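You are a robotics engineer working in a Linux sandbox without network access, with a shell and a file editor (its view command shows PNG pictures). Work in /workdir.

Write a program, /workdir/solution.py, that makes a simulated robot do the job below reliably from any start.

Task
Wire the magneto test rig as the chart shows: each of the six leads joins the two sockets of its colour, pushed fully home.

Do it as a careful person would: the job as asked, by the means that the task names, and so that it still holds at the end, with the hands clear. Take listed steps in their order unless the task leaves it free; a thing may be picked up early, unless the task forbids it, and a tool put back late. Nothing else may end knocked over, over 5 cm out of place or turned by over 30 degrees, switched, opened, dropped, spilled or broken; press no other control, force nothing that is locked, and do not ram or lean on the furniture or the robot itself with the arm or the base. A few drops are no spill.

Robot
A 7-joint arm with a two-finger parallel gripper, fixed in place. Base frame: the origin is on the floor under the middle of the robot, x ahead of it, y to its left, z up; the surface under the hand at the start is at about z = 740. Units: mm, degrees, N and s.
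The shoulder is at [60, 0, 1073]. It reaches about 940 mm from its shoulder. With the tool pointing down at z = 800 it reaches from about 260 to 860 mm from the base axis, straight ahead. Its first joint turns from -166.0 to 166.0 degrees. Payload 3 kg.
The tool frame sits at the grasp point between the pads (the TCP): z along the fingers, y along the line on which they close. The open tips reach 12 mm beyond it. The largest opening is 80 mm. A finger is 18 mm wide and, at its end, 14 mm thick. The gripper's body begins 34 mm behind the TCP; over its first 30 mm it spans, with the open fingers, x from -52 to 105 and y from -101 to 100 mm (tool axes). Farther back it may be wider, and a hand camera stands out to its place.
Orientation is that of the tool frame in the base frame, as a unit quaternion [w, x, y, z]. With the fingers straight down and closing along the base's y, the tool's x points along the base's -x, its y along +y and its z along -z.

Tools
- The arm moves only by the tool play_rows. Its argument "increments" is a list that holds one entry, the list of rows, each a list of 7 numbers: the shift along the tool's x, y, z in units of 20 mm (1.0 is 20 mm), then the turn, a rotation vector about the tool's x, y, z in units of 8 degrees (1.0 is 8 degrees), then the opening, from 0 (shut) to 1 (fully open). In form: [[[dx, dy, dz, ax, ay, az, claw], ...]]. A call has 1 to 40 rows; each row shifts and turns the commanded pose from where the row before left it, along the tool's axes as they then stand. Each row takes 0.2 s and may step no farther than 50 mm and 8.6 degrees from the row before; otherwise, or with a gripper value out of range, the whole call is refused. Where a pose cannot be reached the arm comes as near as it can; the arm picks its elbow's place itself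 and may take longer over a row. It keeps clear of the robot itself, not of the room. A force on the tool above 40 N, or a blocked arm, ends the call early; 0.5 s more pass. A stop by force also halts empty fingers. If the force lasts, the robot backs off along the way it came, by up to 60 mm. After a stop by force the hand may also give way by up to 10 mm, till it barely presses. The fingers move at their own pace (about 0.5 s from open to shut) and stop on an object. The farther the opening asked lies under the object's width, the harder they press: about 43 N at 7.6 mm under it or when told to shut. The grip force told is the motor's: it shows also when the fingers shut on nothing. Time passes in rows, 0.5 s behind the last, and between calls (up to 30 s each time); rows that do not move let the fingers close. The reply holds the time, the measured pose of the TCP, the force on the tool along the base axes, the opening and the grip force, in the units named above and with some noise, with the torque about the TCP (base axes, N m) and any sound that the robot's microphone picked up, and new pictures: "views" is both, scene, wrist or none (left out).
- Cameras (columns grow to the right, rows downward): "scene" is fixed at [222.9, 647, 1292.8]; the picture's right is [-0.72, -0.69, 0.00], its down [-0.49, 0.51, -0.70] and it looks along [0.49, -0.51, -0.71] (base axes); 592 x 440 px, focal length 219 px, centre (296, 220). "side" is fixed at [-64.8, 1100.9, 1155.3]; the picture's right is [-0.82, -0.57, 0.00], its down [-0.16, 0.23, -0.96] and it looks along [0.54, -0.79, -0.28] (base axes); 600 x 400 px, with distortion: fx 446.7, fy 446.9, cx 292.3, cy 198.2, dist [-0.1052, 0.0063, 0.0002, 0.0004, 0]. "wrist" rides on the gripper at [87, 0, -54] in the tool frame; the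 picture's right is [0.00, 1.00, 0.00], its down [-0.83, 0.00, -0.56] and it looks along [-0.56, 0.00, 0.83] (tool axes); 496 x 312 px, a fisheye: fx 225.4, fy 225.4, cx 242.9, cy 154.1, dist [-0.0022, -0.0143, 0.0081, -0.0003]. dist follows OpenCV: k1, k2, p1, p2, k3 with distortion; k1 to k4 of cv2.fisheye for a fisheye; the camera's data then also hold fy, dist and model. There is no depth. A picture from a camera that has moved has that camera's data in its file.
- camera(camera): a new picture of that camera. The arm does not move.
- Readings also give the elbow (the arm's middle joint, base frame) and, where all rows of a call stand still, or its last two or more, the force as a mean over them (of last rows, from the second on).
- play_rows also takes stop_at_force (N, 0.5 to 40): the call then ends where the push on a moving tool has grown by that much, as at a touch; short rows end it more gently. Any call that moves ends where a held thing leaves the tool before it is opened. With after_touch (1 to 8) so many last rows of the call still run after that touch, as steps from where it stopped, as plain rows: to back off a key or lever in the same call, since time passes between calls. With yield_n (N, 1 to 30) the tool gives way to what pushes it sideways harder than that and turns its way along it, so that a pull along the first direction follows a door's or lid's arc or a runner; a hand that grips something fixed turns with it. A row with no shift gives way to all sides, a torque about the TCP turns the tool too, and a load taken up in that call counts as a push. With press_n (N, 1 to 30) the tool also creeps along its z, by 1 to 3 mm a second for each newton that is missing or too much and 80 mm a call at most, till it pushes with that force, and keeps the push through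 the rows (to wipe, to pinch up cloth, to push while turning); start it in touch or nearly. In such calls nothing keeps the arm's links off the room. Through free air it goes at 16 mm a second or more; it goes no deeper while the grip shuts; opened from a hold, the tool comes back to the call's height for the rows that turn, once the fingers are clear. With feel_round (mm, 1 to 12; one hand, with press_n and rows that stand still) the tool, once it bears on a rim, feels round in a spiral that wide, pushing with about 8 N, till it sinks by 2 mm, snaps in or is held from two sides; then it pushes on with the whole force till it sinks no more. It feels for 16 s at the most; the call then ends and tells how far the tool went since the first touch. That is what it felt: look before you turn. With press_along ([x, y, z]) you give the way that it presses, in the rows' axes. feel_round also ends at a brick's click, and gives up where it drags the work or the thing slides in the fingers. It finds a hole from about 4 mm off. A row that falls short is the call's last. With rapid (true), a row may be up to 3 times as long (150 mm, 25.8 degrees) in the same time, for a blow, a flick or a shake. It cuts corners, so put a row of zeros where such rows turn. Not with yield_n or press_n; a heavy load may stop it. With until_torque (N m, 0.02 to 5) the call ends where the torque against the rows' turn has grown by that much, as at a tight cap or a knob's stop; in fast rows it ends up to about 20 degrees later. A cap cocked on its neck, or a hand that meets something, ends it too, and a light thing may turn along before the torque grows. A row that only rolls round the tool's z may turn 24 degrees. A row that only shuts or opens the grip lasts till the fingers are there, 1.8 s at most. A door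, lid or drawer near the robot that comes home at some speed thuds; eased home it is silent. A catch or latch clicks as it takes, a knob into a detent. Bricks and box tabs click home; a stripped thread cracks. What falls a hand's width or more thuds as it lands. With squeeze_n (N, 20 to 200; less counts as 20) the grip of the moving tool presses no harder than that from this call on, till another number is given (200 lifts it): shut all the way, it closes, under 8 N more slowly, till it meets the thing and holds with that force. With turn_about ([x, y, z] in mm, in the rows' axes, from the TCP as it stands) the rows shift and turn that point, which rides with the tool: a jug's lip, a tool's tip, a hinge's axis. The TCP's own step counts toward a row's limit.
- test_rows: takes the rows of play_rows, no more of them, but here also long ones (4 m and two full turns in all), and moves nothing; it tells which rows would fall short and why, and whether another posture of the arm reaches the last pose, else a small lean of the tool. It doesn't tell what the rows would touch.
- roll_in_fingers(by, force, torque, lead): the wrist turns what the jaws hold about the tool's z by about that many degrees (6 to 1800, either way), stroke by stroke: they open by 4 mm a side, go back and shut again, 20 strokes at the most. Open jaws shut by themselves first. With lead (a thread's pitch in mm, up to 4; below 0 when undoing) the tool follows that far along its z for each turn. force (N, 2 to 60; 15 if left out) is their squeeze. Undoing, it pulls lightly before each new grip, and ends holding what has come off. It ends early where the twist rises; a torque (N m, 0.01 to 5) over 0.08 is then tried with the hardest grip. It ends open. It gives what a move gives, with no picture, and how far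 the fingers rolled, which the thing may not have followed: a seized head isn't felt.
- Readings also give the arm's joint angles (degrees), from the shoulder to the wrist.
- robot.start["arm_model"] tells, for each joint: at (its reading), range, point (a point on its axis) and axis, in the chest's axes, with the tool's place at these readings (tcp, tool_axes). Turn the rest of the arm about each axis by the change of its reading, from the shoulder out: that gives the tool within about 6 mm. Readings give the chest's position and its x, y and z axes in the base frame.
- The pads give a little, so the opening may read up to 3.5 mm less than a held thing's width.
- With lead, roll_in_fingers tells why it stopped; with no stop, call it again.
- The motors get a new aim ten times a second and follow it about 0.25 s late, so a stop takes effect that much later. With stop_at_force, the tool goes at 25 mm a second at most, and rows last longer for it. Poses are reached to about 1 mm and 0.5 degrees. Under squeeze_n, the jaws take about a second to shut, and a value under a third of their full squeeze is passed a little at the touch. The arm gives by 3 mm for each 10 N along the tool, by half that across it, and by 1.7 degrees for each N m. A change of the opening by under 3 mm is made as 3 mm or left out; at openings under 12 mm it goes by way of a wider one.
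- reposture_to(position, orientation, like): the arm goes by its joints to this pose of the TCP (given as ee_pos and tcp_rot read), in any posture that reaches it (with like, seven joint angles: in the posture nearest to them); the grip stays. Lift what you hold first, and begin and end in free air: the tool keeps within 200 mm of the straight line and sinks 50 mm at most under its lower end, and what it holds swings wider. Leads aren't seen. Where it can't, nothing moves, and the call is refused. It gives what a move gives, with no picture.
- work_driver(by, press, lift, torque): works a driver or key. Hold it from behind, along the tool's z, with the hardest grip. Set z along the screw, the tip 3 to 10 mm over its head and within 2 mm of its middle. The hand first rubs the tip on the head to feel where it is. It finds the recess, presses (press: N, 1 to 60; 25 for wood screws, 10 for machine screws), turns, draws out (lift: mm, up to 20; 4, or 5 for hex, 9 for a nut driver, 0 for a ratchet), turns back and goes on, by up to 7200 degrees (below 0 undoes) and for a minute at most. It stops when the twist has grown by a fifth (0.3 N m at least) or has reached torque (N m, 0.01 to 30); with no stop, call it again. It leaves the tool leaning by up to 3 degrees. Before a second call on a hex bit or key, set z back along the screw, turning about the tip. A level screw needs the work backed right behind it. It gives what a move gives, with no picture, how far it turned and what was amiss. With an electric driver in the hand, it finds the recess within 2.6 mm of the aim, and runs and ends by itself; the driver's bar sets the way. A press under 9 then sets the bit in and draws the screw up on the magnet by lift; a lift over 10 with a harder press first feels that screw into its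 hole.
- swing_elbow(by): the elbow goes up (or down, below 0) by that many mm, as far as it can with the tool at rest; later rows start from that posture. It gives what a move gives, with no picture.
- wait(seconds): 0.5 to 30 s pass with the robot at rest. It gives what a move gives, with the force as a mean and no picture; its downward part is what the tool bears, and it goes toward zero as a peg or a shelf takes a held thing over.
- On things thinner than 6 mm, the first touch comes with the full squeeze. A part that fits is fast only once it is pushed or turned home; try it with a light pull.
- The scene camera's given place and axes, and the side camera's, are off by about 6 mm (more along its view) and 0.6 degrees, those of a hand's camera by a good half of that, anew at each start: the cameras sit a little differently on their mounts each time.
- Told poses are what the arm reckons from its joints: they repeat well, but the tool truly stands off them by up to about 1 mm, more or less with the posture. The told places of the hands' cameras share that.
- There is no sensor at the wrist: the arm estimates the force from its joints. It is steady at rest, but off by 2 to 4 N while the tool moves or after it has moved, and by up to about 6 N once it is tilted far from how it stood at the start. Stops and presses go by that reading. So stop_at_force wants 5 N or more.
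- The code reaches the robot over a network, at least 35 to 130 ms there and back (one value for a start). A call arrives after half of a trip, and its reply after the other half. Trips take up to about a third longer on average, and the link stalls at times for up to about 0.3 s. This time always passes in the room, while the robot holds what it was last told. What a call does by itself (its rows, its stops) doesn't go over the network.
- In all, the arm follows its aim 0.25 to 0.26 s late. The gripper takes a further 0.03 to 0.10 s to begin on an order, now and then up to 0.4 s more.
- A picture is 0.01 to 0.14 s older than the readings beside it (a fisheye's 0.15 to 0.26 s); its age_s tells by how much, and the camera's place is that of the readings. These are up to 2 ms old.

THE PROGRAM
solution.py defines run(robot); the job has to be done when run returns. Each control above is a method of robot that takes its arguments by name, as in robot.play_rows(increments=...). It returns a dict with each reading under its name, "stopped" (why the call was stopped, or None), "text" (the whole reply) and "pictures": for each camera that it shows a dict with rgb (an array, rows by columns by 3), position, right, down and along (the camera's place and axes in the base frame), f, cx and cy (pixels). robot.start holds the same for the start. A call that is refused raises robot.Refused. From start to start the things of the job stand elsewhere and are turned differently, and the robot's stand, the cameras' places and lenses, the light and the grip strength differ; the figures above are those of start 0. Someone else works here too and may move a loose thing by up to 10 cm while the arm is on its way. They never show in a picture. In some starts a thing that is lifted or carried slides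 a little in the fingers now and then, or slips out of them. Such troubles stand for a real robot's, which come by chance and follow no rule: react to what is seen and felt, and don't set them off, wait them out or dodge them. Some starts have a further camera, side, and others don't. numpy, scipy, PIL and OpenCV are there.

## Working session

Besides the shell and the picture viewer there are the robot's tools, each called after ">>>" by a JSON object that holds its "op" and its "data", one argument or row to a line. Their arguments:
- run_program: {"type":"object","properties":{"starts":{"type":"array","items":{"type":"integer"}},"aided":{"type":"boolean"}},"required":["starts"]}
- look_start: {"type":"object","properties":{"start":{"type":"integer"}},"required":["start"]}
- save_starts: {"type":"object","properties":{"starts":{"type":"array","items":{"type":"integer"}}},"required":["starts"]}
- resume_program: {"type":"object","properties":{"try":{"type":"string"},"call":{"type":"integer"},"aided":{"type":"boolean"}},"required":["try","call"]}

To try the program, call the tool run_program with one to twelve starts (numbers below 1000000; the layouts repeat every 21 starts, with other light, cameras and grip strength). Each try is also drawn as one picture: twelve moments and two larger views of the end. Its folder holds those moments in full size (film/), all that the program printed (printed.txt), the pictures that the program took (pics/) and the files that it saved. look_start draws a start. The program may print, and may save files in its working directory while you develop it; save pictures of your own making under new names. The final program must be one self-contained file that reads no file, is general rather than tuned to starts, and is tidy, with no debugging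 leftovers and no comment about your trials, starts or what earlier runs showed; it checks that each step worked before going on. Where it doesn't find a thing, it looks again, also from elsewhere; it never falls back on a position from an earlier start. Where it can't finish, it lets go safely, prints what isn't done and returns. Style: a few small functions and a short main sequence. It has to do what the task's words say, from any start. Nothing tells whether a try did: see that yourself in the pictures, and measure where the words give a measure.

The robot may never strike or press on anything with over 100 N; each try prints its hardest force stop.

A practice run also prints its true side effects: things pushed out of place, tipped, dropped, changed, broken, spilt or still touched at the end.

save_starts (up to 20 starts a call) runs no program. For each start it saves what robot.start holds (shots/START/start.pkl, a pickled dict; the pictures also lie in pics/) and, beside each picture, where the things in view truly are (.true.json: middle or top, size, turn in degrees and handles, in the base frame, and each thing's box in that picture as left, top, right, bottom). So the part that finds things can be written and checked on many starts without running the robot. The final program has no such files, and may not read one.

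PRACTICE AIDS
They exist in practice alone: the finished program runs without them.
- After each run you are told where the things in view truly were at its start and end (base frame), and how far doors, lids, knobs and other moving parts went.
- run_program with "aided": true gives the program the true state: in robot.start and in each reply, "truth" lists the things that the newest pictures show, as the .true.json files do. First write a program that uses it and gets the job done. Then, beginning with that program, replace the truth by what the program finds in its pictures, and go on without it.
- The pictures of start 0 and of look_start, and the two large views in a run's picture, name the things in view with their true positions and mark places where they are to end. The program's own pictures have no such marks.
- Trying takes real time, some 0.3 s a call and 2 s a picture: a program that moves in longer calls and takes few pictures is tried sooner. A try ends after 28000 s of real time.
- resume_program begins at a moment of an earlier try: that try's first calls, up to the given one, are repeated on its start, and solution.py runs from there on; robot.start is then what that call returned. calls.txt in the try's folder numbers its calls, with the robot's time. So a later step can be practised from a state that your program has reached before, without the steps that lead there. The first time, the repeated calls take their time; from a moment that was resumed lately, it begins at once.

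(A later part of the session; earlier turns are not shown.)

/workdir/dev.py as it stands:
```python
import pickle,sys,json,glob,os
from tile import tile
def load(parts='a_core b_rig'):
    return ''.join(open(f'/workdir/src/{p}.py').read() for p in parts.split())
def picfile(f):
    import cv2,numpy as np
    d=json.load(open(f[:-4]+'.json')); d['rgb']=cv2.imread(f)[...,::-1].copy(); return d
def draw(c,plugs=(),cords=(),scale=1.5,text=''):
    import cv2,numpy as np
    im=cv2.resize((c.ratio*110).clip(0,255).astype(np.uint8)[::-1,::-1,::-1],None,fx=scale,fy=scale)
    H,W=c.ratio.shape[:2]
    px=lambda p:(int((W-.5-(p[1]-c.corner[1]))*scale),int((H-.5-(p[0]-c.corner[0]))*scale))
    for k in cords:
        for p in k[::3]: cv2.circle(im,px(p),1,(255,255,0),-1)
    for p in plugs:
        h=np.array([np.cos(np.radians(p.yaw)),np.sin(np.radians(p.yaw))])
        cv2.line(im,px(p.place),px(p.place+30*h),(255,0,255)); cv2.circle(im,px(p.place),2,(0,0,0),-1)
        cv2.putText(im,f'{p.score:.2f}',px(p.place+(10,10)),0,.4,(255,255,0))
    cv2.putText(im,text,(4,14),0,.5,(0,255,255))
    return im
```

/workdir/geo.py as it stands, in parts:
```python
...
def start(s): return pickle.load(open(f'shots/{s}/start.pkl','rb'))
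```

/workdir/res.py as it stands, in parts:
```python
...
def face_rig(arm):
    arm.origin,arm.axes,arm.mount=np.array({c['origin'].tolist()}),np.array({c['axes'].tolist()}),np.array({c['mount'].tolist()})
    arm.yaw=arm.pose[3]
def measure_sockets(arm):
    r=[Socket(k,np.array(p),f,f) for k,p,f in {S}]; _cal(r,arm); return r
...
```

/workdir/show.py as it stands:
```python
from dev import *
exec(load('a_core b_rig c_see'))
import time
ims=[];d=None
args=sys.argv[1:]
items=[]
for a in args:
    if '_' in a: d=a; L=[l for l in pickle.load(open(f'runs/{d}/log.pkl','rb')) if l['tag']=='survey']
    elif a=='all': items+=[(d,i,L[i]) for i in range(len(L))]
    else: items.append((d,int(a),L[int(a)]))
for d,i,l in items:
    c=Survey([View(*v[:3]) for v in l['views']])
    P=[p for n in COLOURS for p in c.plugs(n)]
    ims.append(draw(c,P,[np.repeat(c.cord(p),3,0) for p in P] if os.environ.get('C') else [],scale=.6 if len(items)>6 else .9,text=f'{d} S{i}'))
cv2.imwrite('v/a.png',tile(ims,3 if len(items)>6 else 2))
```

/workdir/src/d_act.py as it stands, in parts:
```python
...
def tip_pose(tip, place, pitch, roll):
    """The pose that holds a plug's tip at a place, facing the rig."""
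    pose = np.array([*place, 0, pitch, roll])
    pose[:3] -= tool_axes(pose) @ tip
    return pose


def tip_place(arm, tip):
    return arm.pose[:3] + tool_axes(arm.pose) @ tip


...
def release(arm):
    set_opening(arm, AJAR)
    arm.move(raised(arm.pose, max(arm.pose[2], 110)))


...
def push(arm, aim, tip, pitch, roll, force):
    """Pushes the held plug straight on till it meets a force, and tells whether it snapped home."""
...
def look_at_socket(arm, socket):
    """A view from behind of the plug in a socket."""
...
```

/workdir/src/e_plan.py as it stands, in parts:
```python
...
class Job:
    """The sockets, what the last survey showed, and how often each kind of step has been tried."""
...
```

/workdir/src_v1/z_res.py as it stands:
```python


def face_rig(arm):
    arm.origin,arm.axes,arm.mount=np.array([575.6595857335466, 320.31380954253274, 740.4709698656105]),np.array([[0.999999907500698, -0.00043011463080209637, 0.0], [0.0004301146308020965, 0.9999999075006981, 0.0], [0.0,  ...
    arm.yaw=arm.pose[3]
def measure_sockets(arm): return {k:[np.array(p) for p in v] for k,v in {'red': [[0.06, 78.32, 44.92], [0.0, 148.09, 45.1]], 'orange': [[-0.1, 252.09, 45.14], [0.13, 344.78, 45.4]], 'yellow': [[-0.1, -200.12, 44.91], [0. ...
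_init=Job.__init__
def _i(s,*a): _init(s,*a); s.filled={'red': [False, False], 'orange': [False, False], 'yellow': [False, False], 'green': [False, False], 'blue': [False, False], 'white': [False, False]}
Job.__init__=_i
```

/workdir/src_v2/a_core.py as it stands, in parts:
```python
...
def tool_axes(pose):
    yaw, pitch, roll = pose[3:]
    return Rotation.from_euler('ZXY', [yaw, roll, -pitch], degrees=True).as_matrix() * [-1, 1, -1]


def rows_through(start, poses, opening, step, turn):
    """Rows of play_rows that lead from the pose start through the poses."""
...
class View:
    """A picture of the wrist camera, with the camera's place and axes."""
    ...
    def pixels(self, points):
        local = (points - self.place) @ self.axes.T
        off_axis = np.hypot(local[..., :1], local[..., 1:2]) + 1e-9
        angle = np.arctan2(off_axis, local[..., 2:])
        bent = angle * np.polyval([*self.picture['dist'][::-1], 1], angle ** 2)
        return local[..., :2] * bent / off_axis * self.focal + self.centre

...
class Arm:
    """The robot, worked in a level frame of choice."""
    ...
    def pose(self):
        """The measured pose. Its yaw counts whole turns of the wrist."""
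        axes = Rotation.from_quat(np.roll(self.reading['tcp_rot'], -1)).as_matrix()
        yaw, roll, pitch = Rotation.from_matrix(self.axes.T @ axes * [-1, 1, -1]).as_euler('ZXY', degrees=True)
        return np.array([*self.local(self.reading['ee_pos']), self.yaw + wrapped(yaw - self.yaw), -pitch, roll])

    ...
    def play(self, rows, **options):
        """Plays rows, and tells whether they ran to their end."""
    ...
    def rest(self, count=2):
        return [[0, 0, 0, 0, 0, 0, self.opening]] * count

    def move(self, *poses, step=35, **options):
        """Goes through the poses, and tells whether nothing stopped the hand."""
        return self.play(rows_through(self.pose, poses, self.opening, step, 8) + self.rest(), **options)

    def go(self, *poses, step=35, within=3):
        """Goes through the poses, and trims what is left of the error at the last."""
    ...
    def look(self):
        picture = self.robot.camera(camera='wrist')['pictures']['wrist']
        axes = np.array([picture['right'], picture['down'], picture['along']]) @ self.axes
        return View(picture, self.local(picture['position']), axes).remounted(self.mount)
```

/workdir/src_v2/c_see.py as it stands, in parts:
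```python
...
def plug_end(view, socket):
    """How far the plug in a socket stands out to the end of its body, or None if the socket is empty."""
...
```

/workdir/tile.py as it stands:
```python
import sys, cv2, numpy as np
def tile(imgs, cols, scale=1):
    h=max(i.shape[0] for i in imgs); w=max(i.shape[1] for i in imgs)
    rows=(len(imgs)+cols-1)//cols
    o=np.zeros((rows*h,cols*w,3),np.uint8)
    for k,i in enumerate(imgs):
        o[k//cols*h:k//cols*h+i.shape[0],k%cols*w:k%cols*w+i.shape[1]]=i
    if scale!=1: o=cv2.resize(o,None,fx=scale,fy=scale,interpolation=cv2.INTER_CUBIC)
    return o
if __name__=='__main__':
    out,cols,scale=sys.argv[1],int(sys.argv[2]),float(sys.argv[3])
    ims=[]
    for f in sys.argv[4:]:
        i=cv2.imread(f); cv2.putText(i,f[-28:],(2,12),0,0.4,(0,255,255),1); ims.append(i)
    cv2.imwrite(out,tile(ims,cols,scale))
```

View /workdir/runs/018_start10/film.png

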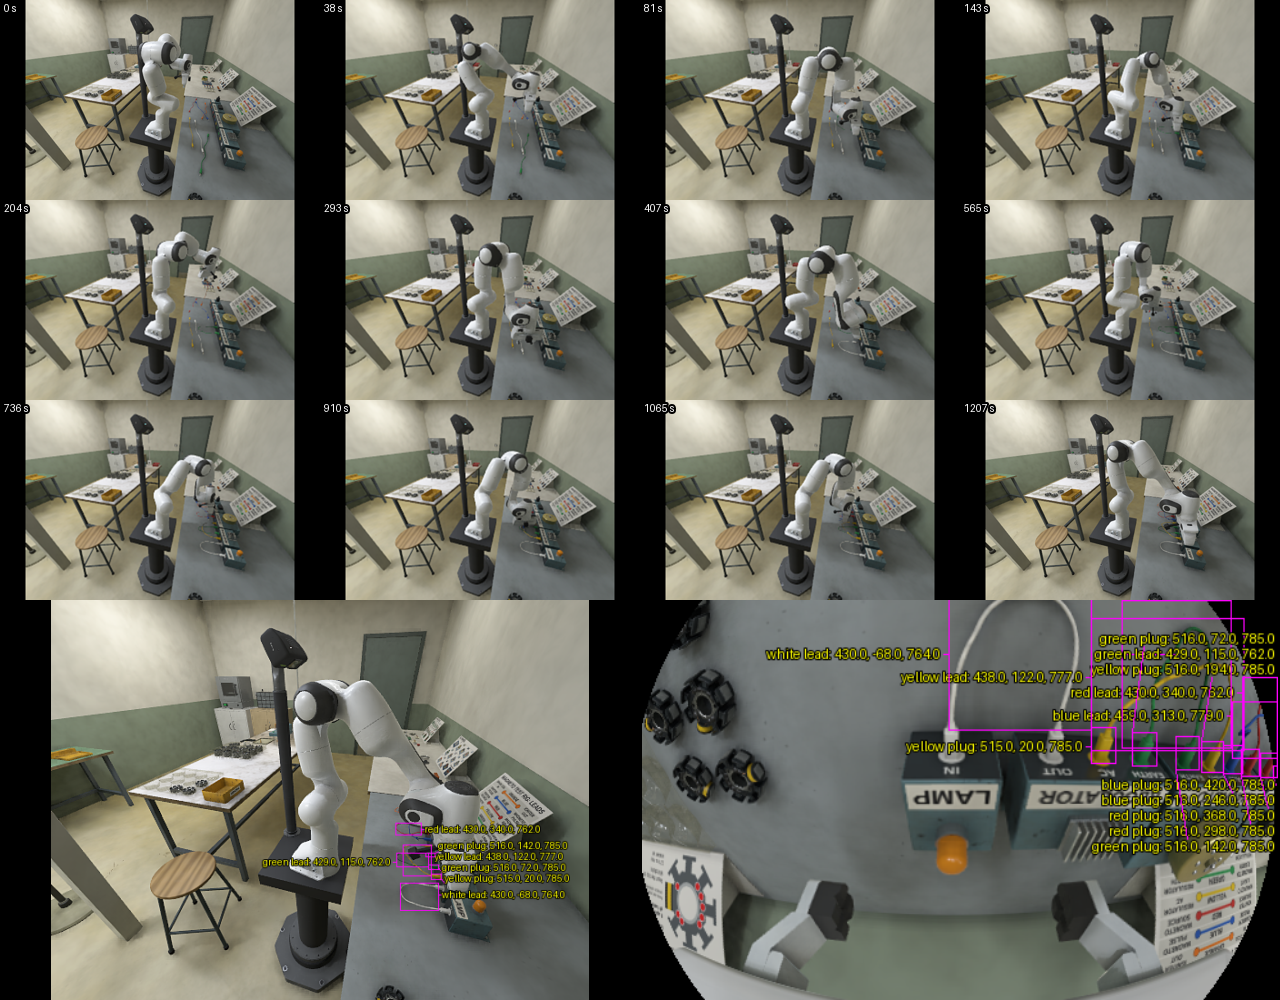

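```bash
cd /workdir && awk -F'[ :]+' '{print}' runs/018_start10/calls.txt | sed -n 1,3p | cut -c1-250; grep -n "stop_at_force" runs/018_start10/calls.txt | cut -c1-60 | head -5; python3 - <<'EOF'
import re
L=open('/workdir/runs/018_start10/calls.txt').read().splitlines()
for l in L:
    m=re.search(r'([\d.]+) ?s',l)
    if m and 345<float(m.group(1))<385: print(l[:200])
EOF
cat t_in.py | head -40
```

```text
1 0.1 s test_rows
2 2.8 s play_rows
3 2.9 s camera
264 346.2 s play_rows
265 348.3 s play_rows
266 349.7 s play_rows
267 354.3 s play_rows
268 355.6 s play_rows
269 356.8 s play_rows
270 359.9 s play_rows
271 362.0 s play_rows
272 364.1 s play_rows
273 368.1 s play_rows
274 369.4 s play_rows
275 371.2 s play_rows
276 372.6 s play_rows
277 372.6 s test_rows
278 374.2 s play_rows
279 375.7 s play_rows
280 377.9 s play_rows
281 379.3 s play_rows
282 380.6 s play_rows
283 382.0 s play_rows
284 382.0 s test_rows
285 383.5 s play_rows
286 383.6 s camera
from dev import *
exec(load('a_core b_rig c_see'))
LL=pickle.load(open(f'runs/{sys.argv[1]}/log.pkl','rb')); S=LL[0]['S']; L=[l for l in LL if l['tag']=='survey']
V=[View(*v[:3]) for v in L[int(sys.argv[2])]['views']]
ims=[]
for c in S:
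  for s in S[c]:
    vs=sorted([v for v in V if not hand_hides(v,s-(20,0,0))],key=lambda v:np.linalg.norm(v.place-s))
    v=vs[0]
    x,y=np.mgrid[15:-60:-.3,25:-25:-.3]
    im=v.colours(np.stack([x,y+s[1],x*0+51],-1)).astype(np.uint8)[...,::-1].copy()
    for X in (0,-26): cv2.line(im,(0,int((15-X)/.3)),(20,int((15-X)/.3)),(255,255,0))
    cv2.putText(im,f'{s[1]:.0f} {v.place[1]-s[1]:.0f}',(2,240),0,.45,(0,255,255)); ims.append(im)
top=tile(ims,12)
H=[l for l in LL if l['tag'] in('held','prepush')]
hs=[cv2.resize(l['views'][0][0]['rgb'][150:275,180:305,::-1],(167,167)) for l in H]
cv2.imwrite('v/a.png',np.vstack([top,tile(hs[0::2],12),tile(hs[1::2],12)]))
```

```bash
cd /workdir && cat res.py; cat src/z_res.py | cut -c1-300; cat src/z_exp.py; grep -n -A12 "wire blue" runs/018_start10/trace.txt | cut -c1-160 | sed -n '1,12p'; awk '$2>985 && $2<1030' runs/018_start10/calls.txt | tr '\n' ';'; grep -o "^S[0-9]* t=[0-9]*\|S[0-9]* t=[0-9]*" runs/018_start10/trace.txt | tr '\n' ' '
```

```text
# python3 res.py RUN SURVEYINDEX  -> src/z_res.py : skips the calibration, for resume_program
import pickle,sys,numpy as np
LL=pickle.load(open(f'runs/{sys.argv[1]}/log.pkl','rb')); c=LL[0]
l=[l for l in LL if l['tag']=='survey'][int(sys.argv[2])]
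S=[(k,np.round(p,2).tolist(),f) for (k,p),f in zip(c['S'],l['filled'])]
print('clock',l['clock'])
open('src/z_res.py','w').write(f"""

def face_rig(arm):
    arm.origin,arm.axes,arm.mount=np.array({c['origin'].tolist()}),np.array({c['axes'].tolist()}),np.array({c['mount'].tolist()})
    arm.yaw=arm.pose[3]
def measure_sockets(arm):
    r=[Socket(k,np.array(p),f,f) for k,p,f in {S}]; _cal(r,arm); return r
""")


def face_rig(arm):
    arm.origin,arm.axes,arm.mount=np.array([675.6513106310667, 270.1717069333321, 740.2969651902334]),np.array([[0.999999858200794, 0.0005325395678924188, 0.0], [-0.0005325395678924192, 0.999999858200794, 0.0], [0.0, 0.0, 0.9999999999999999]]),np.array([1.6825109418040398, -4.605547318116265, 7.2656
    arm.yaw=arm.pose[3]
def measure_sockets(arm):
    r=[Socket(k,np.array(p),f,f) for k,p,f in [('red', [0.19, 147.98, 44.82], False), ('red', [0.12, 77.87, 44.64], False), ('orange', [-0.05, 252.15, 44.94], False), ('orange', [-0.05, 345.14, 44.92], False), ('yellow', [0.01, -26.1, 44.95], False), ('yellow', [-0.26, -199.91, 45.36], False), ('gre

def push_home(arm, socket, tip, pitch, roll):
    aim=socket.place
    for name,slant,opt in (('plain',0,{}),('slant',-.5,{}),('yield',0,dict(yield_n=5)),('slant3',-.3,{}),('plain',0,{}),('yield3',0,dict(yield_n=3))):
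        arm.go(tip_pose(tip, aim - (7, 0, 0), pitch, roll), within=.8)
        out=[]
        for force in (14,18,22,26,30,34,38):
            d=tip_place(arm,tip)[0]-aim[0]
            goal=tip_pose(tip, aim + (PIN + 17, 0, 0), pitch, roll); 
            if d>2: goal[1]=arm.pose[1]+slant*(PIN+17-d)
            try: arm.play(rows_through(arm.pose,[goal],0.0,2.5,8)+arm.rest(),stop_at_force=force,**opt)
            except Exception as e: out.append(str(e)); break
            out.append(f"{force}:{np.round(tip_place(arm,tip)-aim,1).tolist()}")
            if 'snap' in str(arm.reading.get('heard')): out.append('SNAP'); break
        _say('VAR',name,*out)
        arm.move(tip_pose(tip, aim - (25, 0, 0), pitch, roll),step=3)
        _say('VAR out',arm.reading['stopped'],arm.reading.get('heard'),arm.gap)
    raise SystemError
def run(robot):
    arm=Arm(robot); face_rig(arm); job=Job(arm,measure_sockets(arm))
    try:
        for _ in range(3):
            take_stock(job); job.leads=[l for l in job.leads if l.colour=='orange'] if _ else job.leads
            next_step(job)
    except SystemError: pass
    finally: _pk.dump(_LOG,open('log.pkl','wb'))
64:  wire blue 200 roll 0.0 slant 70
65-  pick blue [-153 379 15 116 10 0] clr 1.5 off 0 cost 0
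66-     [-16 200 54 0 9 -0] snap | stop gap 10.9 F [-2 -2 2]
67-    end 200: 25.75S14 t=813 n=10 b(-103,-75,-92)
68:  wire blue 26 roll 0.0
69-  pick blue [-104 -72 19 -92 0 5] clr 4.5 off 0 cost 49
70-  !! pick the blue lead was not gripped well
71-S15 t=858 n=9 b(-105,-71,-92)
72:  wire blue 26 roll 0.0
73-  pick blue [-106 -65 20 -92 10 5] clr 4.5 off 0 cost 60
74-  !! pick the blue lead was not gripped well
75-S16 t=901 n=9 b(-104,-68,-88)
763 985.7 s play_rows;764 985.8 s camera;765 987.1 s play_rows;766 990.3 s reposture_to;767 992.4 s test_rows;768 992.4 s test_rows;769 992.5 s test_rows;770 997.0 s play_rows;771 999.2 s play_rows;772 999.2 s camera;773 1000.7 s play_rows;774 1002.8 s play_rows;775 1004.2 s play_rows;776 1008.8 s play_rows;777 1011.1 s play_rows;778 1012.3 s play_rows;779 1015.3 s play_rows;780 1017.7 s play_rows;781 1020.0 s play_rows;782 1023.2 s play_rows;783 1025.9 s play_rows;784 1027.9 s play_rows;S0 t=55 S1 t=107 S2 t=182 S3 t=236 S4 t=286 S5 t=336 S6 t=399 S7 t=460 S8 t=505 S9 t=558 S10 t=612 S11 t=657 S12 t=714 S13 t=761 S14 t=813 S15 t=858 S16 t=901 S17 t=943 S18 t=990 S19 t=1054 S20 t=1102 S21 t=1137 
```

```bash
cd /workdir && cat > solution.py <<'EOF'
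import pickle
def run(robot):
    out = [robot.camera(camera='wrist')]
    out.append(robot.camera(camera='scene'))
    print(robot.start['ee_pos'], robot.start['finger_gap'])
    pickle.dump([robot.start]+out, open('log.pkl', 'wb'))
EOF
awk '$2>296 && $2<318' runs/018_start10/calls.txt | tr '\n' ';'
```

```text
225 297.4 s play_rows;226 298.7 s play_rows;227 303.3 s play_rows;228 307.8 s play_rows;229 308.8 s play_rows;230 310.0 s play_rows;231 313.6 s play_rows;232 316.4 s play_rows;
```

>>> {"op": "resume_program", "data": {
  "try": "018_start10",
  "call": 269
}}

```text
start 10: the program ran to its end; ended at 357 s after 2 calls; force stops 1, the hardest at 41 N; side effects: rig white lead a is still touched; picture: runs/019_start10/film.png
truly, at the start (base frame, mm): orange lead middle [463.0, 443.0, 742.0]; orange plug middle [475.0, 606.0, 746.0], turned -170.0 degrees; orange plug middle [418.0, 286.0, 746.0], turned -31.0 degrees; blue lead middle [413.0, 448.0, 744.0]; blue plug middle [361.0, 604.0, 746.0], turned 89.0 degrees; blue plug middle [472.0, 294.0, 746.0], turned -67.0 degrees; red lead middle [325.0, 530.0, 742.0]; red plug middle [369.0, 689.0, 746.0], turned 64.0 degrees; red plug middle [284.0, 370.0, 746.0], turned 78.0 degrees; yellow lead middle [308.0, 88.0, 742.0]; yellow plug middle [293.0, 253.0, 746.0], turned 171.0 degrees; yellow plug middle [324.0, -76.0, 746.0], turned 172.0 degrees; green lead middle [413.0, -89.0, 742.0]; green plug middle [452.0, 71.0, 746.0], turned 18.0 degrees; green plug middle [374.0, -249.0, 746.0], turned 12.0 degrees; white lead middle [371.0, 63.0, 742.0]
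truly, at the end (base frame, mm): orange lead middle [429.0, 524.0, 765.0]; orange plug middle [516.0, 472.0, 785.0], turned 96.0 degrees; orange plug middle [516.0, 565.0, 785.0], turned -138.0 degrees; blue lead middle [438.0, 461.0, 742.0]; blue plug middle [361.0, 605.0, 746.0], turned 174.0 degrees; blue plug middle [481.0, 306.0, 746.0], turned -92.0 degrees; red lead middle [325.0, 530.0, 742.0]; red plug middle [369.0, 689.0, 746.0], turned 64.0 degrees; red plug middle [284.0, 370.0, 746.0], turned 78.0 degrees; yellow lead middle [308.0, 88.0, 742.0]; yellow plug middle [293.0, 253.0, 746.0], turned 171.0 degrees; yellow plug middle [324.0, -76.0, 746.0], turned 172.0 degrees; green lead middle [428.0, 113.0, 763.0]; green plug middle [516.0, 142.0, 785.0], turned -45.0 degrees; green plug middle [516.0, 72.0, 785.0], turned -161.0 degrees; white lead middle [414.0, -75.0, 769.0]
[483.0, -31.2, 795.2] 11.3
```

>>> {"op": "resume_program", "data": {
  "try": "018_start10",
  "call": 230
}}

```text
start 10: the program ran to its end; ended at 310 s after 2 calls; force stops 1, the hardest at 41 N; side effects: rig white lead b is still touched; picture: runs/020_start10/film.png
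truly, at the start (base frame, mm): orange lead middle [463.0, 443.0, 742.0]; orange plug middle [475.0, 606.0, 746.0], turned -170.0 degrees; orange plug middle [418.0, 286.0, 746.0], turned -31.0 degrees; blue lead middle [413.0, 448.0, 744.0]; blue plug middle [361.0, 604.0, 746.0], turned 89.0 degrees; blue plug middle [472.0, 294.0, 746.0], turned -67.0 degrees; red lead middle [325.0, 530.0, 742.0]; red plug middle [369.0, 689.0, 746.0], turned 64.0 degrees; red plug middle [284.0, 370.0, 746.0], turned 78.0 degrees; yellow lead middle [308.0, 88.0, 742.0]; yellow plug middle [293.0, 253.0, 746.0], turned 171.0 degrees; yellow plug middle [324.0, -76.0, 746.0], turned 172.0 degrees; green lead middle [413.0, -89.0, 742.0]; green plug middle [452.0, 71.0, 746.0], turned 18.0 degrees; green plug middle [374.0, -249.0, 746.0], turned 12.0 degrees; white lead middle [371.0, 63.0, 742.0]
truly, at the end (base frame, mm): orange lead middle [429.0, 524.0, 765.0]; orange plug middle [516.0, 472.0, 785.0], turned 96.0 degrees; orange plug middle [516.0, 565.0, 785.0], turned -138.0 degrees; blue lead middle [438.0, 461.0, 742.0]; blue plug middle [361.0, 605.0, 746.0], turned 174.0 degrees; blue plug middle [481.0, 306.0, 746.0], turned -92.0 degrees; red lead middle [325.0, 530.0, 742.0]; red plug middle [369.0, 689.0, 746.0], turned 64.0 degrees; red plug middle [284.0, 370.0, 746.0], turned 78.0 degrees; yellow lead middle [308.0, 88.0, 742.0]; yellow plug middle [293.0, 253.0, 746.0], turned 171.0 degrees; yellow plug middle [324.0, -76.0, 746.0], turned 172.0 degrees; green lead middle [429.0, 114.0, 763.0]; green plug middle [516.0, 142.0, 785.0], turned -45.0 degrees; green plug middle [516.0, 72.0, 785.0], turned -163.0 degrees; white lead middle [392.0, -23.0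, 754.0]
[482.5, -123.7, 795.5] 10.9
```

>>> {"op": "resume_program", "data": {
  "try": "018_start10",
  "call": 778
}}

```text
start 10: the program ran to its end; ended at 985 s after 2 calls; force stops 12, the hardest at 64 N; side effects: none; picture: runs/021_start10/film.png
truly, at the start (base frame, mm): orange lead middle [463.0, 443.0, 742.0]; orange plug middle [475.0, 606.0, 746.0], turned -170.0 degrees; orange plug middle [418.0, 286.0, 746.0], turned -31.0 degrees; blue lead middle [413.0, 448.0, 744.0]; blue plug middle [361.0, 604.0, 746.0], turned 89.0 degrees; blue plug middle [472.0, 294.0, 746.0], turned -67.0 degrees; red lead middle [325.0, 530.0, 742.0]; red plug middle [369.0, 689.0, 746.0], turned 64.0 degrees; red plug middle [284.0, 370.0, 746.0], turned 78.0 degrees; yellow lead middle [308.0, 88.0, 742.0]; yellow plug middle [293.0, 253.0, 746.0], turned 171.0 degrees; yellow plug middle [324.0, -76.0, 746.0], turned 172.0 degrees; green lead middle [413.0, -89.0, 742.0]; green plug middle [452.0, 71.0, 746.0], turned 18.0 degrees; green plug middle [374.0, -249.0, 746.0], turned 12.0 degrees; white lead middle [371.0, 63.0, 742.0]
truly, at the end (base frame, mm): orange lead middle [429.0, 523.0, 765.0]; orange plug middle [516.0, 472.0, 785.0], turned 87.0 degrees; orange plug middle [516.0, 565.0, 785.0], turned -147.0 degrees; blue lead middle [438.0, 461.0, 742.0]; blue plug middle [368.0, 609.0, 746.0], turned 148.0 degrees; blue plug middle [481.0, 306.0, 746.0], turned -88.0 degrees; red lead middle [396.0, 389.0, 744.0]; red plug middle [341.0, 539.0, 746.0], turned 27.0 degrees; red plug middle [502.0, 267.0, 747.0], turned -42.0 degrees; yellow lead middle [439.0, 122.0, 788.0]; yellow plug middle [516.0, 20.0, 785.0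], turned 104.0 degrees; yellow plug middle [515.0, 194.0, 785.0], turned 33.0 degrees; green lead middle [429.0, 114.0, 762.0]; green plug middle [516.0, 142.0, 785.0], turned -18.0 degrees; green plug middle [516.0, 72.0, 785.0], turned -175.0 degrees; white lead middle [430.0, -68.0, 764.0]
[481.0, 246.3, 795.2] 0.0
```

```bash
cd /workdir && python3 - <<'EOF'
from dev import *
import cv2, numpy as np
ims=[]
for d in ('019_start10','020_start10'):
    L=pickle.load(open(f'runs/{d}/log.pkl','rb'))
    im=L[1]['pictures']['wrist']['rgb'][...,::-1]
    ims.append(cv2.resize(im[130:290,170:320],None,fx=4,fy=4,interpolation=cv2.INTER_CUBIC))
cv2.imwrite('v/a.png',np.hstack(ims))
EOF
```

```text
(no output)
```

View /workdir/v/a.png

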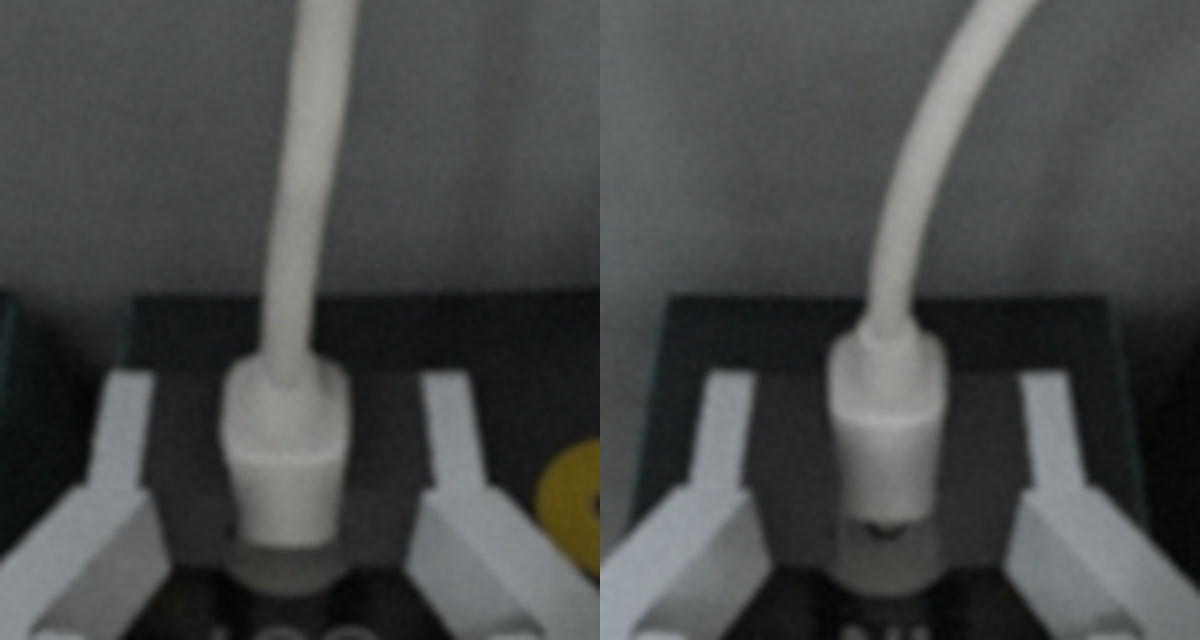

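```bash
cd /workdir && python3 res.py 018_start10 5 && python3 - <<'EOF'
import pickle
L=pickle.load(open('/workdir/runs/018_start10/log.pkl','rb'))
for i,l in enumerate([l for l in L if l['tag']=='held']): print(i,l['colour'],l['tip'].round(1),l['gap'])
EOF
cat > src/z_exp.py <<'EOF'

def run(robot):
    arm=Arm(robot); face_rig(arm); job=Job(arm,measure_sockets(arm)); arm.opening=0.0
    socket=[s for s in job.sockets if abs(s.place[1]+252)<5][0]
    tip=TIP; aim=socket.place; pitch,roll=10,0
    def rep(t): print(t,np.round(tip_place(arm,tip)-aim,1).tolist(),arm.pose[3:].round(1).tolist(),arm.reading.get('heard'),arm.gap,arm.reading['contact_force'],arm.reading['ft_torque'],str(arm.reading['stopped'])[:70])
    rep('start')
    s=push(arm,aim,tip,pitch,roll,24); rep('push')
    for nod in (10,-18,8):
        here=tip_place(arm,tip); p=arm.pose[4]+nod
        rows=rows_through(arm.pose,[tip_pose(tip,here,p,roll)],0.0,2,1.5)
        arm.play(rows+arm.rest(),press_n=20,press_along=tool_axes(arm.pose)[0].tolist()); rep(f'nod {nod}')
        if 'snap' in str(arm.reading.get('heard')): break
    s=push(arm,aim,tip,arm.pose[4],roll,30); rep('push')
    release(arm)
    print(plug_end(look_at_socket(arm,socket),socket.place))
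EOF
```

```text
clock 336.5
0 green [-31.2   0.   14.9] 10.9
1 green [-31.8   0.   15.5] 10.9
2 orange [-32.   -0.   17.7] 10.9
3 orange [-31.4  -0.   15. ] 10.9
4 white [-31.8   0.   14.9] 10.9
5 white [-31.5  -0.   15.5] 11.3
6 white [-28.2   0.   27.2] 10.9
7 white [-31.7   0.   14.8] 10.9
8 white [-30.1  -0.   21.4] 10.9
9 yellow [-31.8   0.   16.2] 10.9
10 yellow [-31.7   0.   15.4] 10.9
11 red [-31.4  -0.   15.8] 10.9
12 red [-30.9  -0.   14.8] 10.9
13 blue [-32.1   0.   15.5] 10.9
14 blue [-26.8   0.   16.2] 2.7
15 blue [-30.4  -0.   21.9] 11.3
16 blue [-31.6  -0.   11.8] 11.3
17 blue [-31.4   0.   14.8] 11.3
```

```bash
cd /workdir && sed -i 's/tip=TIP/tip=np.array([-31.5,0,15.5])/' src/z_exp.py && sh mk.sh src/z_log.py src/z_res.py src/z_exp.py
```

```text
(no output)
```

>>> {"op": "resume_program", "data": {
  "try": "018_start10",
  "call": 269
}}

```text
start 10: the program ran to its end; ended at 374 s after 10 calls; force stops 1, the hardest at 43 N; side effects: none; picture: runs/022_start10/film.png
truly, at the start (base frame, mm): orange lead middle [463.0, 443.0, 742.0]; orange plug middle [475.0, 606.0, 746.0], turned -170.0 degrees; orange plug middle [418.0, 286.0, 746.0], turned -31.0 degrees; blue lead middle [413.0, 448.0, 744.0]; blue plug middle [361.0, 604.0, 746.0], turned 89.0 degrees; blue plug middle [472.0, 294.0, 746.0], turned -67.0 degrees; red lead middle [325.0, 530.0, 742.0]; red plug middle [369.0, 689.0, 746.0], turned 64.0 degrees; red plug middle [284.0, 370.0, 746.0], turned 78.0 degrees; yellow lead middle [308.0, 88.0, 742.0]; yellow plug middle [293.0, 253.0, 746.0], turned 171.0 degrees; yellow plug middle [324.0, -76.0, 746.0], turned 172.0 degrees; green lead middle [413.0, -89.0, 742.0]; green plug middle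 [452.0, 71.0, 746.0], turned 18.0 degrees; green plug middle [374.0, -249.0, 746.0], turned 12.0 degrees; white lead middle [371.0, 63.0, 742.0]
truly, at the end (base frame, mm): orange lead middle [429.0, 524.0, 765.0]; orange plug middle [516.0, 472.0, 785.0], turned 96.0 degrees; orange plug middle [516.0, 565.0, 785.0], turned -138.0 degrees; blue lead middle [438.0, 461.0, 742.0]; blue plug middle [361.0, 605.0, 746.0], turned 174.0 degrees; blue plug middle [481.0, 306.0, 746.0], turned -92.0 degrees; red lead middle [325.0, 530.0, 742.0]; red plug middle [369.0, 689.0, 746.0], turned 64.0 degrees; red plug middle [284.0, 370.0, 746.0], turned 78.0 degrees; yellow lead middle [308.0, 88.0, 742.0]; yellow plug middle [293.0, 253.0, 746.0], turned 171.0 degrees; yellow plug middle [324.0, -76.0, 746.0], turned 172.0 degrees; green lead middle [428.0, 113.0, 763.0]; green plug middle [516.0, 142.0, 785.0], turned -45.0 degrees; green plug middle [516.0, 72.0, 785.0], turned -161.0 degrees; white lead middle [420.0, -63.0, 754.0]
start [-6.9, 0.1, 0.1] [0.0, 10.4, 0.0] None 11.3 [1.0, 0.1, -0.4] [-0.14, 0.05, -0.03] None
push [7.6, 0.4, -1.4] [0.0, 9.1, 0.0] None 11.3 [1.2, 0.5, -1.3] [-0.04, 0.17, 0.0] stopped in row 12: the force on the tool changed by as much as was ask
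nod 10 [8.7, 0.2, 0.6] [-0.1, 19.5, 0.2] None 11.3 [-20.7, 3.0, 4.3] [-0.45, -0.12, -0.11] None
nod -18 [6.5, 0.0, -2.1] [-0.2, 0.9, 0.0] None 11.3 [-21.3, 0.5, -1.8] [-0.27, 0.0, -0.05] None
nod 8 [7.4, -0.0, -1.5] [-0.1, 9.1, 0.0] None 11.3 [-19.2, 2.6, -0.2] [-0.15, 0.17, 0.03] None
push [7.8, 0.2, -1.6] [-0.2, 8.5, 0.1] None 11.3 [-2.5, 3.7, 0.5] [-0.25, 0.06, 0.1] stopped in row 6: the force on the tool passed its limit at 43 N (the 
None
```

```bash
cd /workdir && cat > src/z_exp.py <<'EOF'

def run(robot):
    arm=Arm(robot); face_rig(arm); job=Job(arm,measure_sockets(arm)); arm.opening=0.0
    socket=[s for s in job.sockets if abs(s.place[1]+252)<5][0]
    tip=np.array([-31.5,0,15.5]); aim=socket.place; pitch,roll=10,0
    def rep(t):
        print(t,np.round(tip_place(arm,tip)-aim,1).tolist(),arm.pose.round(1).tolist(),arm.reading.get('heard'),arm.gap)
        r=robot.camera(camera='wrist')
        for k in r['truth']:
            if 'white plug' in str(k.get('name',k))[:40]: print('   ',str(k)[:330])
    rep('start')
    s=push(arm,aim,tip,pitch,roll,7); rep('push')
    s=push(arm,aim,tip,pitch,roll,24); rep('push')
EOF
sh mk.sh src/z_log.py src/z_res.py src/z_exp.py
```

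```text
(no output)
```

>>> {"op": "resume_program", "data": {
  "try": "018_start10",
  "call": 269,
  "aided": true
}}

```text
start 10: the program ran to its end; ended at 361 s after 5 calls; force stops 0; side effects: rig white lead a is still touched; picture: runs/023_start10/film.png
truly, at the start (base frame, mm): orange lead middle [463.0, 443.0, 742.0]; orange plug middle [475.0, 606.0, 746.0], turned -170.0 degrees; orange plug middle [418.0, 286.0, 746.0], turned -31.0 degrees; blue lead middle [413.0, 448.0, 744.0]; blue plug middle [361.0, 604.0, 746.0], turned 89.0 degrees; blue plug middle [472.0, 294.0, 746.0], turned -67.0 degrees; red lead middle [325.0, 530.0, 742.0]; red plug middle [369.0, 689.0, 746.0], turned 64.0 degrees; red plug middle [284.0, 370.0, 746.0], turned 78.0 degrees; yellow lead middle [308.0, 88.0, 742.0]; yellow plug middle [293.0, 253.0, 746.0], turned 171.0 degrees; yellow plug middle [324.0, -76.0, 746.0], turned 172.0 degrees; green lead middle [413.0, -89.0, 742.0]; green plug middle [452.0, 71.0, 746.0], turned 18.0 degrees; green plug middle [374.0, -249.0, 746.0], turned 12.0 degrees; white lead middle [371.0, 63.0, 742.0]
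truly, at the end (base frame, mm): orange lead middle [429.0, 524.0, 765.0]; orange plug middle [516.0, 472.0, 785.0], turned 96.0 degrees; orange plug middle [516.0, 565.0, 785.0], turned -138.0 degrees; blue lead middle [438.0, 461.0, 742.0]; blue plug middle [361.0, 605.0, 746.0], turned 174.0 degrees; blue plug middle [481.0, 306.0, 746.0], turned -92.0 degrees; red lead middle [325.0, 530.0, 742.0]; red plug middle [369.0, 689.0, 746.0], turned 64.0 degrees; red plug middle [284.0, 370.0, 746.0], turned 78.0 degrees; yellow lead middle [308.0, 88.0, 742.0]; yellow plug middle [293.0, 253.0, 746.0], turned 171.0 degrees; yellow plug middle [324.0, -76.0, 746.0], turned 172.0 degrees; green lead middle [428.0, 113.0, 763.0]; green plug middle [516.0, 142.0, 785.0], turned -45.0 degrees; green plug middle [516.0, 72.0, 785.0], turned -161.0 degrees; white lead middle [421.0, -71.0, 769.0]
start [-6.9, 0.1, 0.1] [-40.5, -251.8, 54.7, 0.0, 10.4, 0.0] None 11.3
push [7.6, -0.1, -0.8] [-25.9, -251.9, 54.3, -0.0, 9.6, -0.1] None 11.3
push [7.7, 0.0, -0.3] [-25.8, -251.8, 54.9, -0.1, 9.5, 0.2] None 11.3
```

```bash
cd /workdir && cat > src/z_exp.py <<'EOF'

def run(robot):
    arm=Arm(robot); face_rig(arm); job=Job(arm,measure_sockets(arm)); arm.opening=0.0
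    socket=[s for s in job.sockets if abs(s.place[1]+252)<5][0]
    tip=np.array([-31.5,0,15.5]); aim=socket.place; pitch,roll=10,0
    def rep(t): print(t,np.round(tip_place(arm,tip)-aim,1).tolist(),arm.reading.get('heard'),arm.gap,arm.reading['contact_force'],str(arm.reading['stopped'])[:20])
    pics=[]
    for dy,dz in ((0,0),(0,1.5),(0,3),(0,4.5),(0,-1.5),(0,-3),(0,-4.5),(0,-6),(1.5,0),(-1.5,0),(3,0),(-3,0)):
        a=aim+(0,dy,dz)
        arm.go(tip_pose(tip,a-(7,0,0),pitch,roll),within=.5,step=4)
        push(arm,a,tip,pitch,roll,6); rep(f'{dy} {dz}')
        pics.append(arm.look().picture['rgb'])
        arm.move(arm.pose-(tip_place(arm,tip)[0]+6,0,0,0,0,0),step=4)
    _pk.dump(pics,open('log.pkl','wb'))
EOF
sh mk.sh src/z_log.py src/z_res.py src/z_exp.py
```

```text
(no output)
```

>>> {"op": "resume_program", "data": {
  "try": "018_start10",
  "call": 269
}}

```text
start 10: the program ran to its end; ended at 427 s after 51 calls; force stops 0; side effects: rig white lead a is still touched; picture: runs/024_start10/film.png
truly, at the start (base frame, mm): orange lead middle [463.0, 443.0, 742.0]; orange plug middle [475.0, 606.0, 746.0], turned -170.0 degrees; orange plug middle [418.0, 286.0, 746.0], turned -31.0 degrees; blue lead middle [413.0, 448.0, 744.0]; blue plug middle [361.0, 604.0, 746.0], turned 89.0 degrees; blue plug middle [472.0, 294.0, 746.0], turned -67.0 degrees; red lead middle [325.0, 530.0, 742.0]; red plug middle [369.0, 689.0, 746.0], turned 64.0 degrees; red plug middle [284.0, 370.0, 746.0], turned 78.0 degrees; yellow lead middle [308.0, 88.0, 742.0]; yellow plug middle [293.0, 253.0, 746.0], turned 171.0 degrees; yellow plug middle [324.0, -76.0, 746.0], turned 172.0 degrees; green lead middle [413.0, -89.0, 742.0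]; green plug middle [452.0, 71.0, 746.0], turned 18.0 degrees; green plug middle [374.0, -249.0, 746.0], turned 12.0 degrees; white lead middle [371.0, 63.0, 742.0]
truly, at the end (base frame, mm): orange lead middle [429.0, 524.0, 765.0]; orange plug middle [516.0, 472.0, 785.0], turned 96.0 degrees; orange plug middle [516.0, 565.0, 785.0], turned -138.0 degrees; blue lead middle [438.0, 461.0, 742.0]; blue plug middle [361.0, 605.0, 746.0], turned 174.0 degrees; blue plug middle [481.0, 306.0, 746.0], turned -92.0 degrees; red lead middle [325.0, 530.0, 742.0]; red plug middle [369.0, 689.0, 746.0], turned 64.0 degrees; red plug middle [284.0, 370.0, 746.0], turned 78.0 degrees; yellow lead middle [308.0, 88.0, 742.0]; yellow plug middle [293.0, 253.0, 746.0], turned 171.0 degrees; yellow plug middle [324.0, -76.0, 746.0], turned 172.0 degrees; green lead middle [428.0, 113.0, 763.0]; green plug middle [516.0, 142.0, 785.0], turned -45.0 degrees; green plug middle [516.0, 72.0, 785.0], turned -161.0 degrees; white lead middle [414.0, -76.0, 769.0]
0 0 [7.5, 0.2, -0.8] None 11.3 [1.4, 0.6, -0.3] stopped in row 9: th
0 1.5 [7.7, -0.1, 1.7] None 11.3 [0.1, 1.4, -1.4] stopped in row 9: th
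0 3 [7.5, 1.0, 3.0] None 11.3 [1.2, 0.7, 0.5] stopped in row 10: t
0 4.5 [7.7, -0.7, 4.8] None 11.3 [-0.8, 2.4, 2.2] stopped in row 10: t
0 -1.5 [7.8, 0.2, -2.0] None 11.3 [1.9, 1.1, -1.3] stopped in row 10: t
0 -3 [8.0, -0.1, -4.3] None 11.3 [1.0, 2.4, 1.2] stopped in row 10: t
0 -4.5 [7.9, 0.0, -5.1] None 11.3 [0.9, 0.8, -0.8] stopped in row 9: th
0 -6 [9.5, 0.5, -6.8] None 11.3 [1.0, -1.3, -3.8] stopped in row 10: t
1.5 0 [8.0, 2.5, -0.6] None 11.3 [2.7, 2.4, -0.2] stopped in row 10: t
-1.5 0 [7.8, -1.3, -0.7] None 11.3 [1.3, 1.0, -0.2] stopped in row 10: t
3 0 [7.7, 2.7, -0.3] None 11.3 [1.2, 1.8, -1.2] stopped in row 10: t
-3 0 [7.7, -3.4, -0.8] None 11.3 [1.4, 0.5, -0.1] stopped in row 9: th
```

```bash
cd /workdir && python3 - <<'EOF'
from dev import *
exec(load('a_core b_rig c_see'))
L=pickle.load(open('runs/018_start10/log.pkl','rb'))
ims=[];n=-1
for l in L:
    if l['tag']=='survey': n+=1
    if l['tag']=='close' and n in (1,4,5,14,18,21):
        v=View(*l['views'][0][:3]); pose,place=l['r']
        im=v.picture['rgb'][...,::-1].copy()
        p=v.pixels(np.array([*place,5.5])).astype(int)
        im=cv2.resize(im[max(p[1]-90,0):,max(p[0]-70,0):][:140,:140],None,fx=3,fy=3,interpolation=cv2.INTER_CUBIC)
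        cv2.circle(im,(210,270),2,(0,0,255),-1); cv2.putText(im,f'S{n}',(4,16),0,.6,(0,255,255))
        ims.append(im)
cv2.imwrite('v/a.png',tile(ims,3))
EOF
```

```text
(no output)
```

View /workdir/v/a.png

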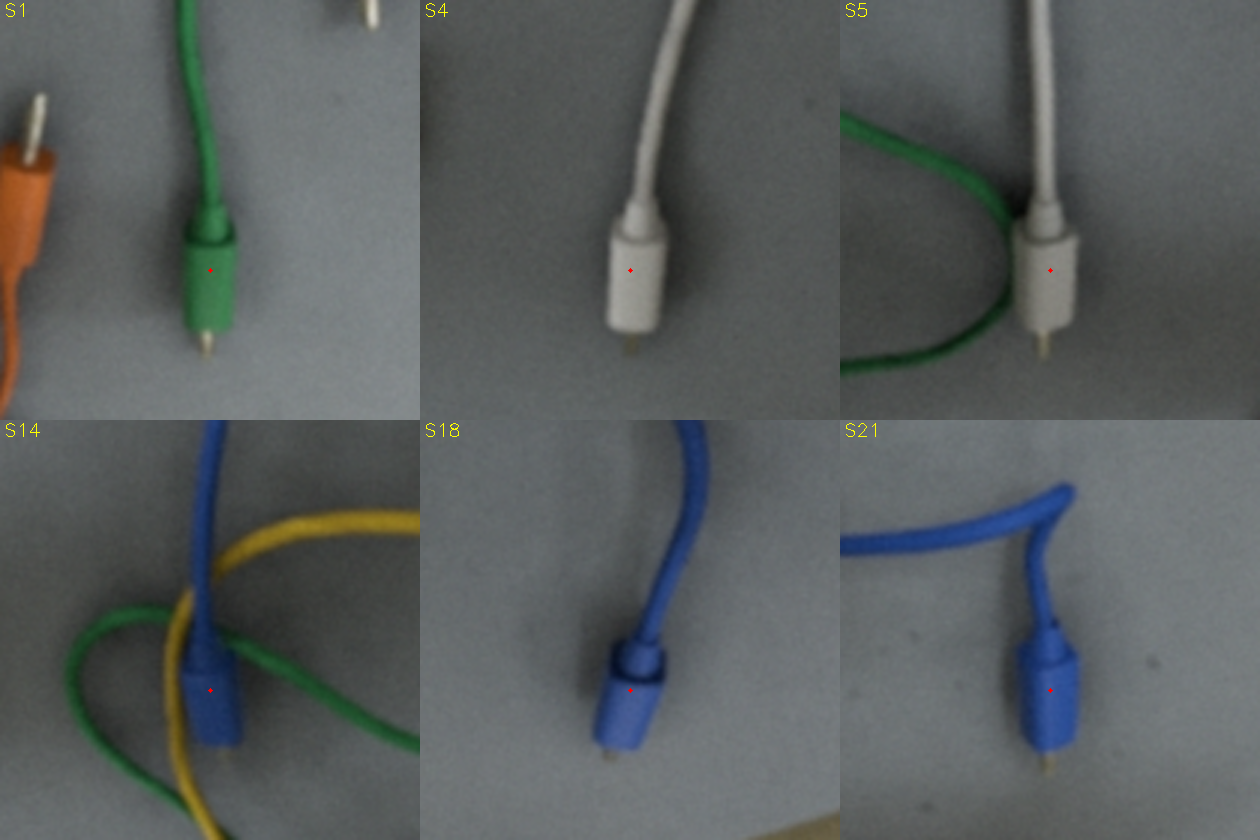

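```bash
cd /workdir && C=1 python3 show.py 018_start12 0 2 7 8 10 11; awk '$2>50 && $2<85' runs/018_start13/calls.txt | awk '{printf "%s:%s ", $1, substr($4,1,4)}'
```

```text
95:repo 96:test 97:play 98:came 99:test 100:play 101:came 102:test 103:play 104:came 105:test 106:play 107:came 108:test 109:play 110:came 111:test 112:test 113:play 114:came 115:play 116:test 117:test 118:test 119:play 120:play 121:came 122:play 123:play 124:play 125:play 
```

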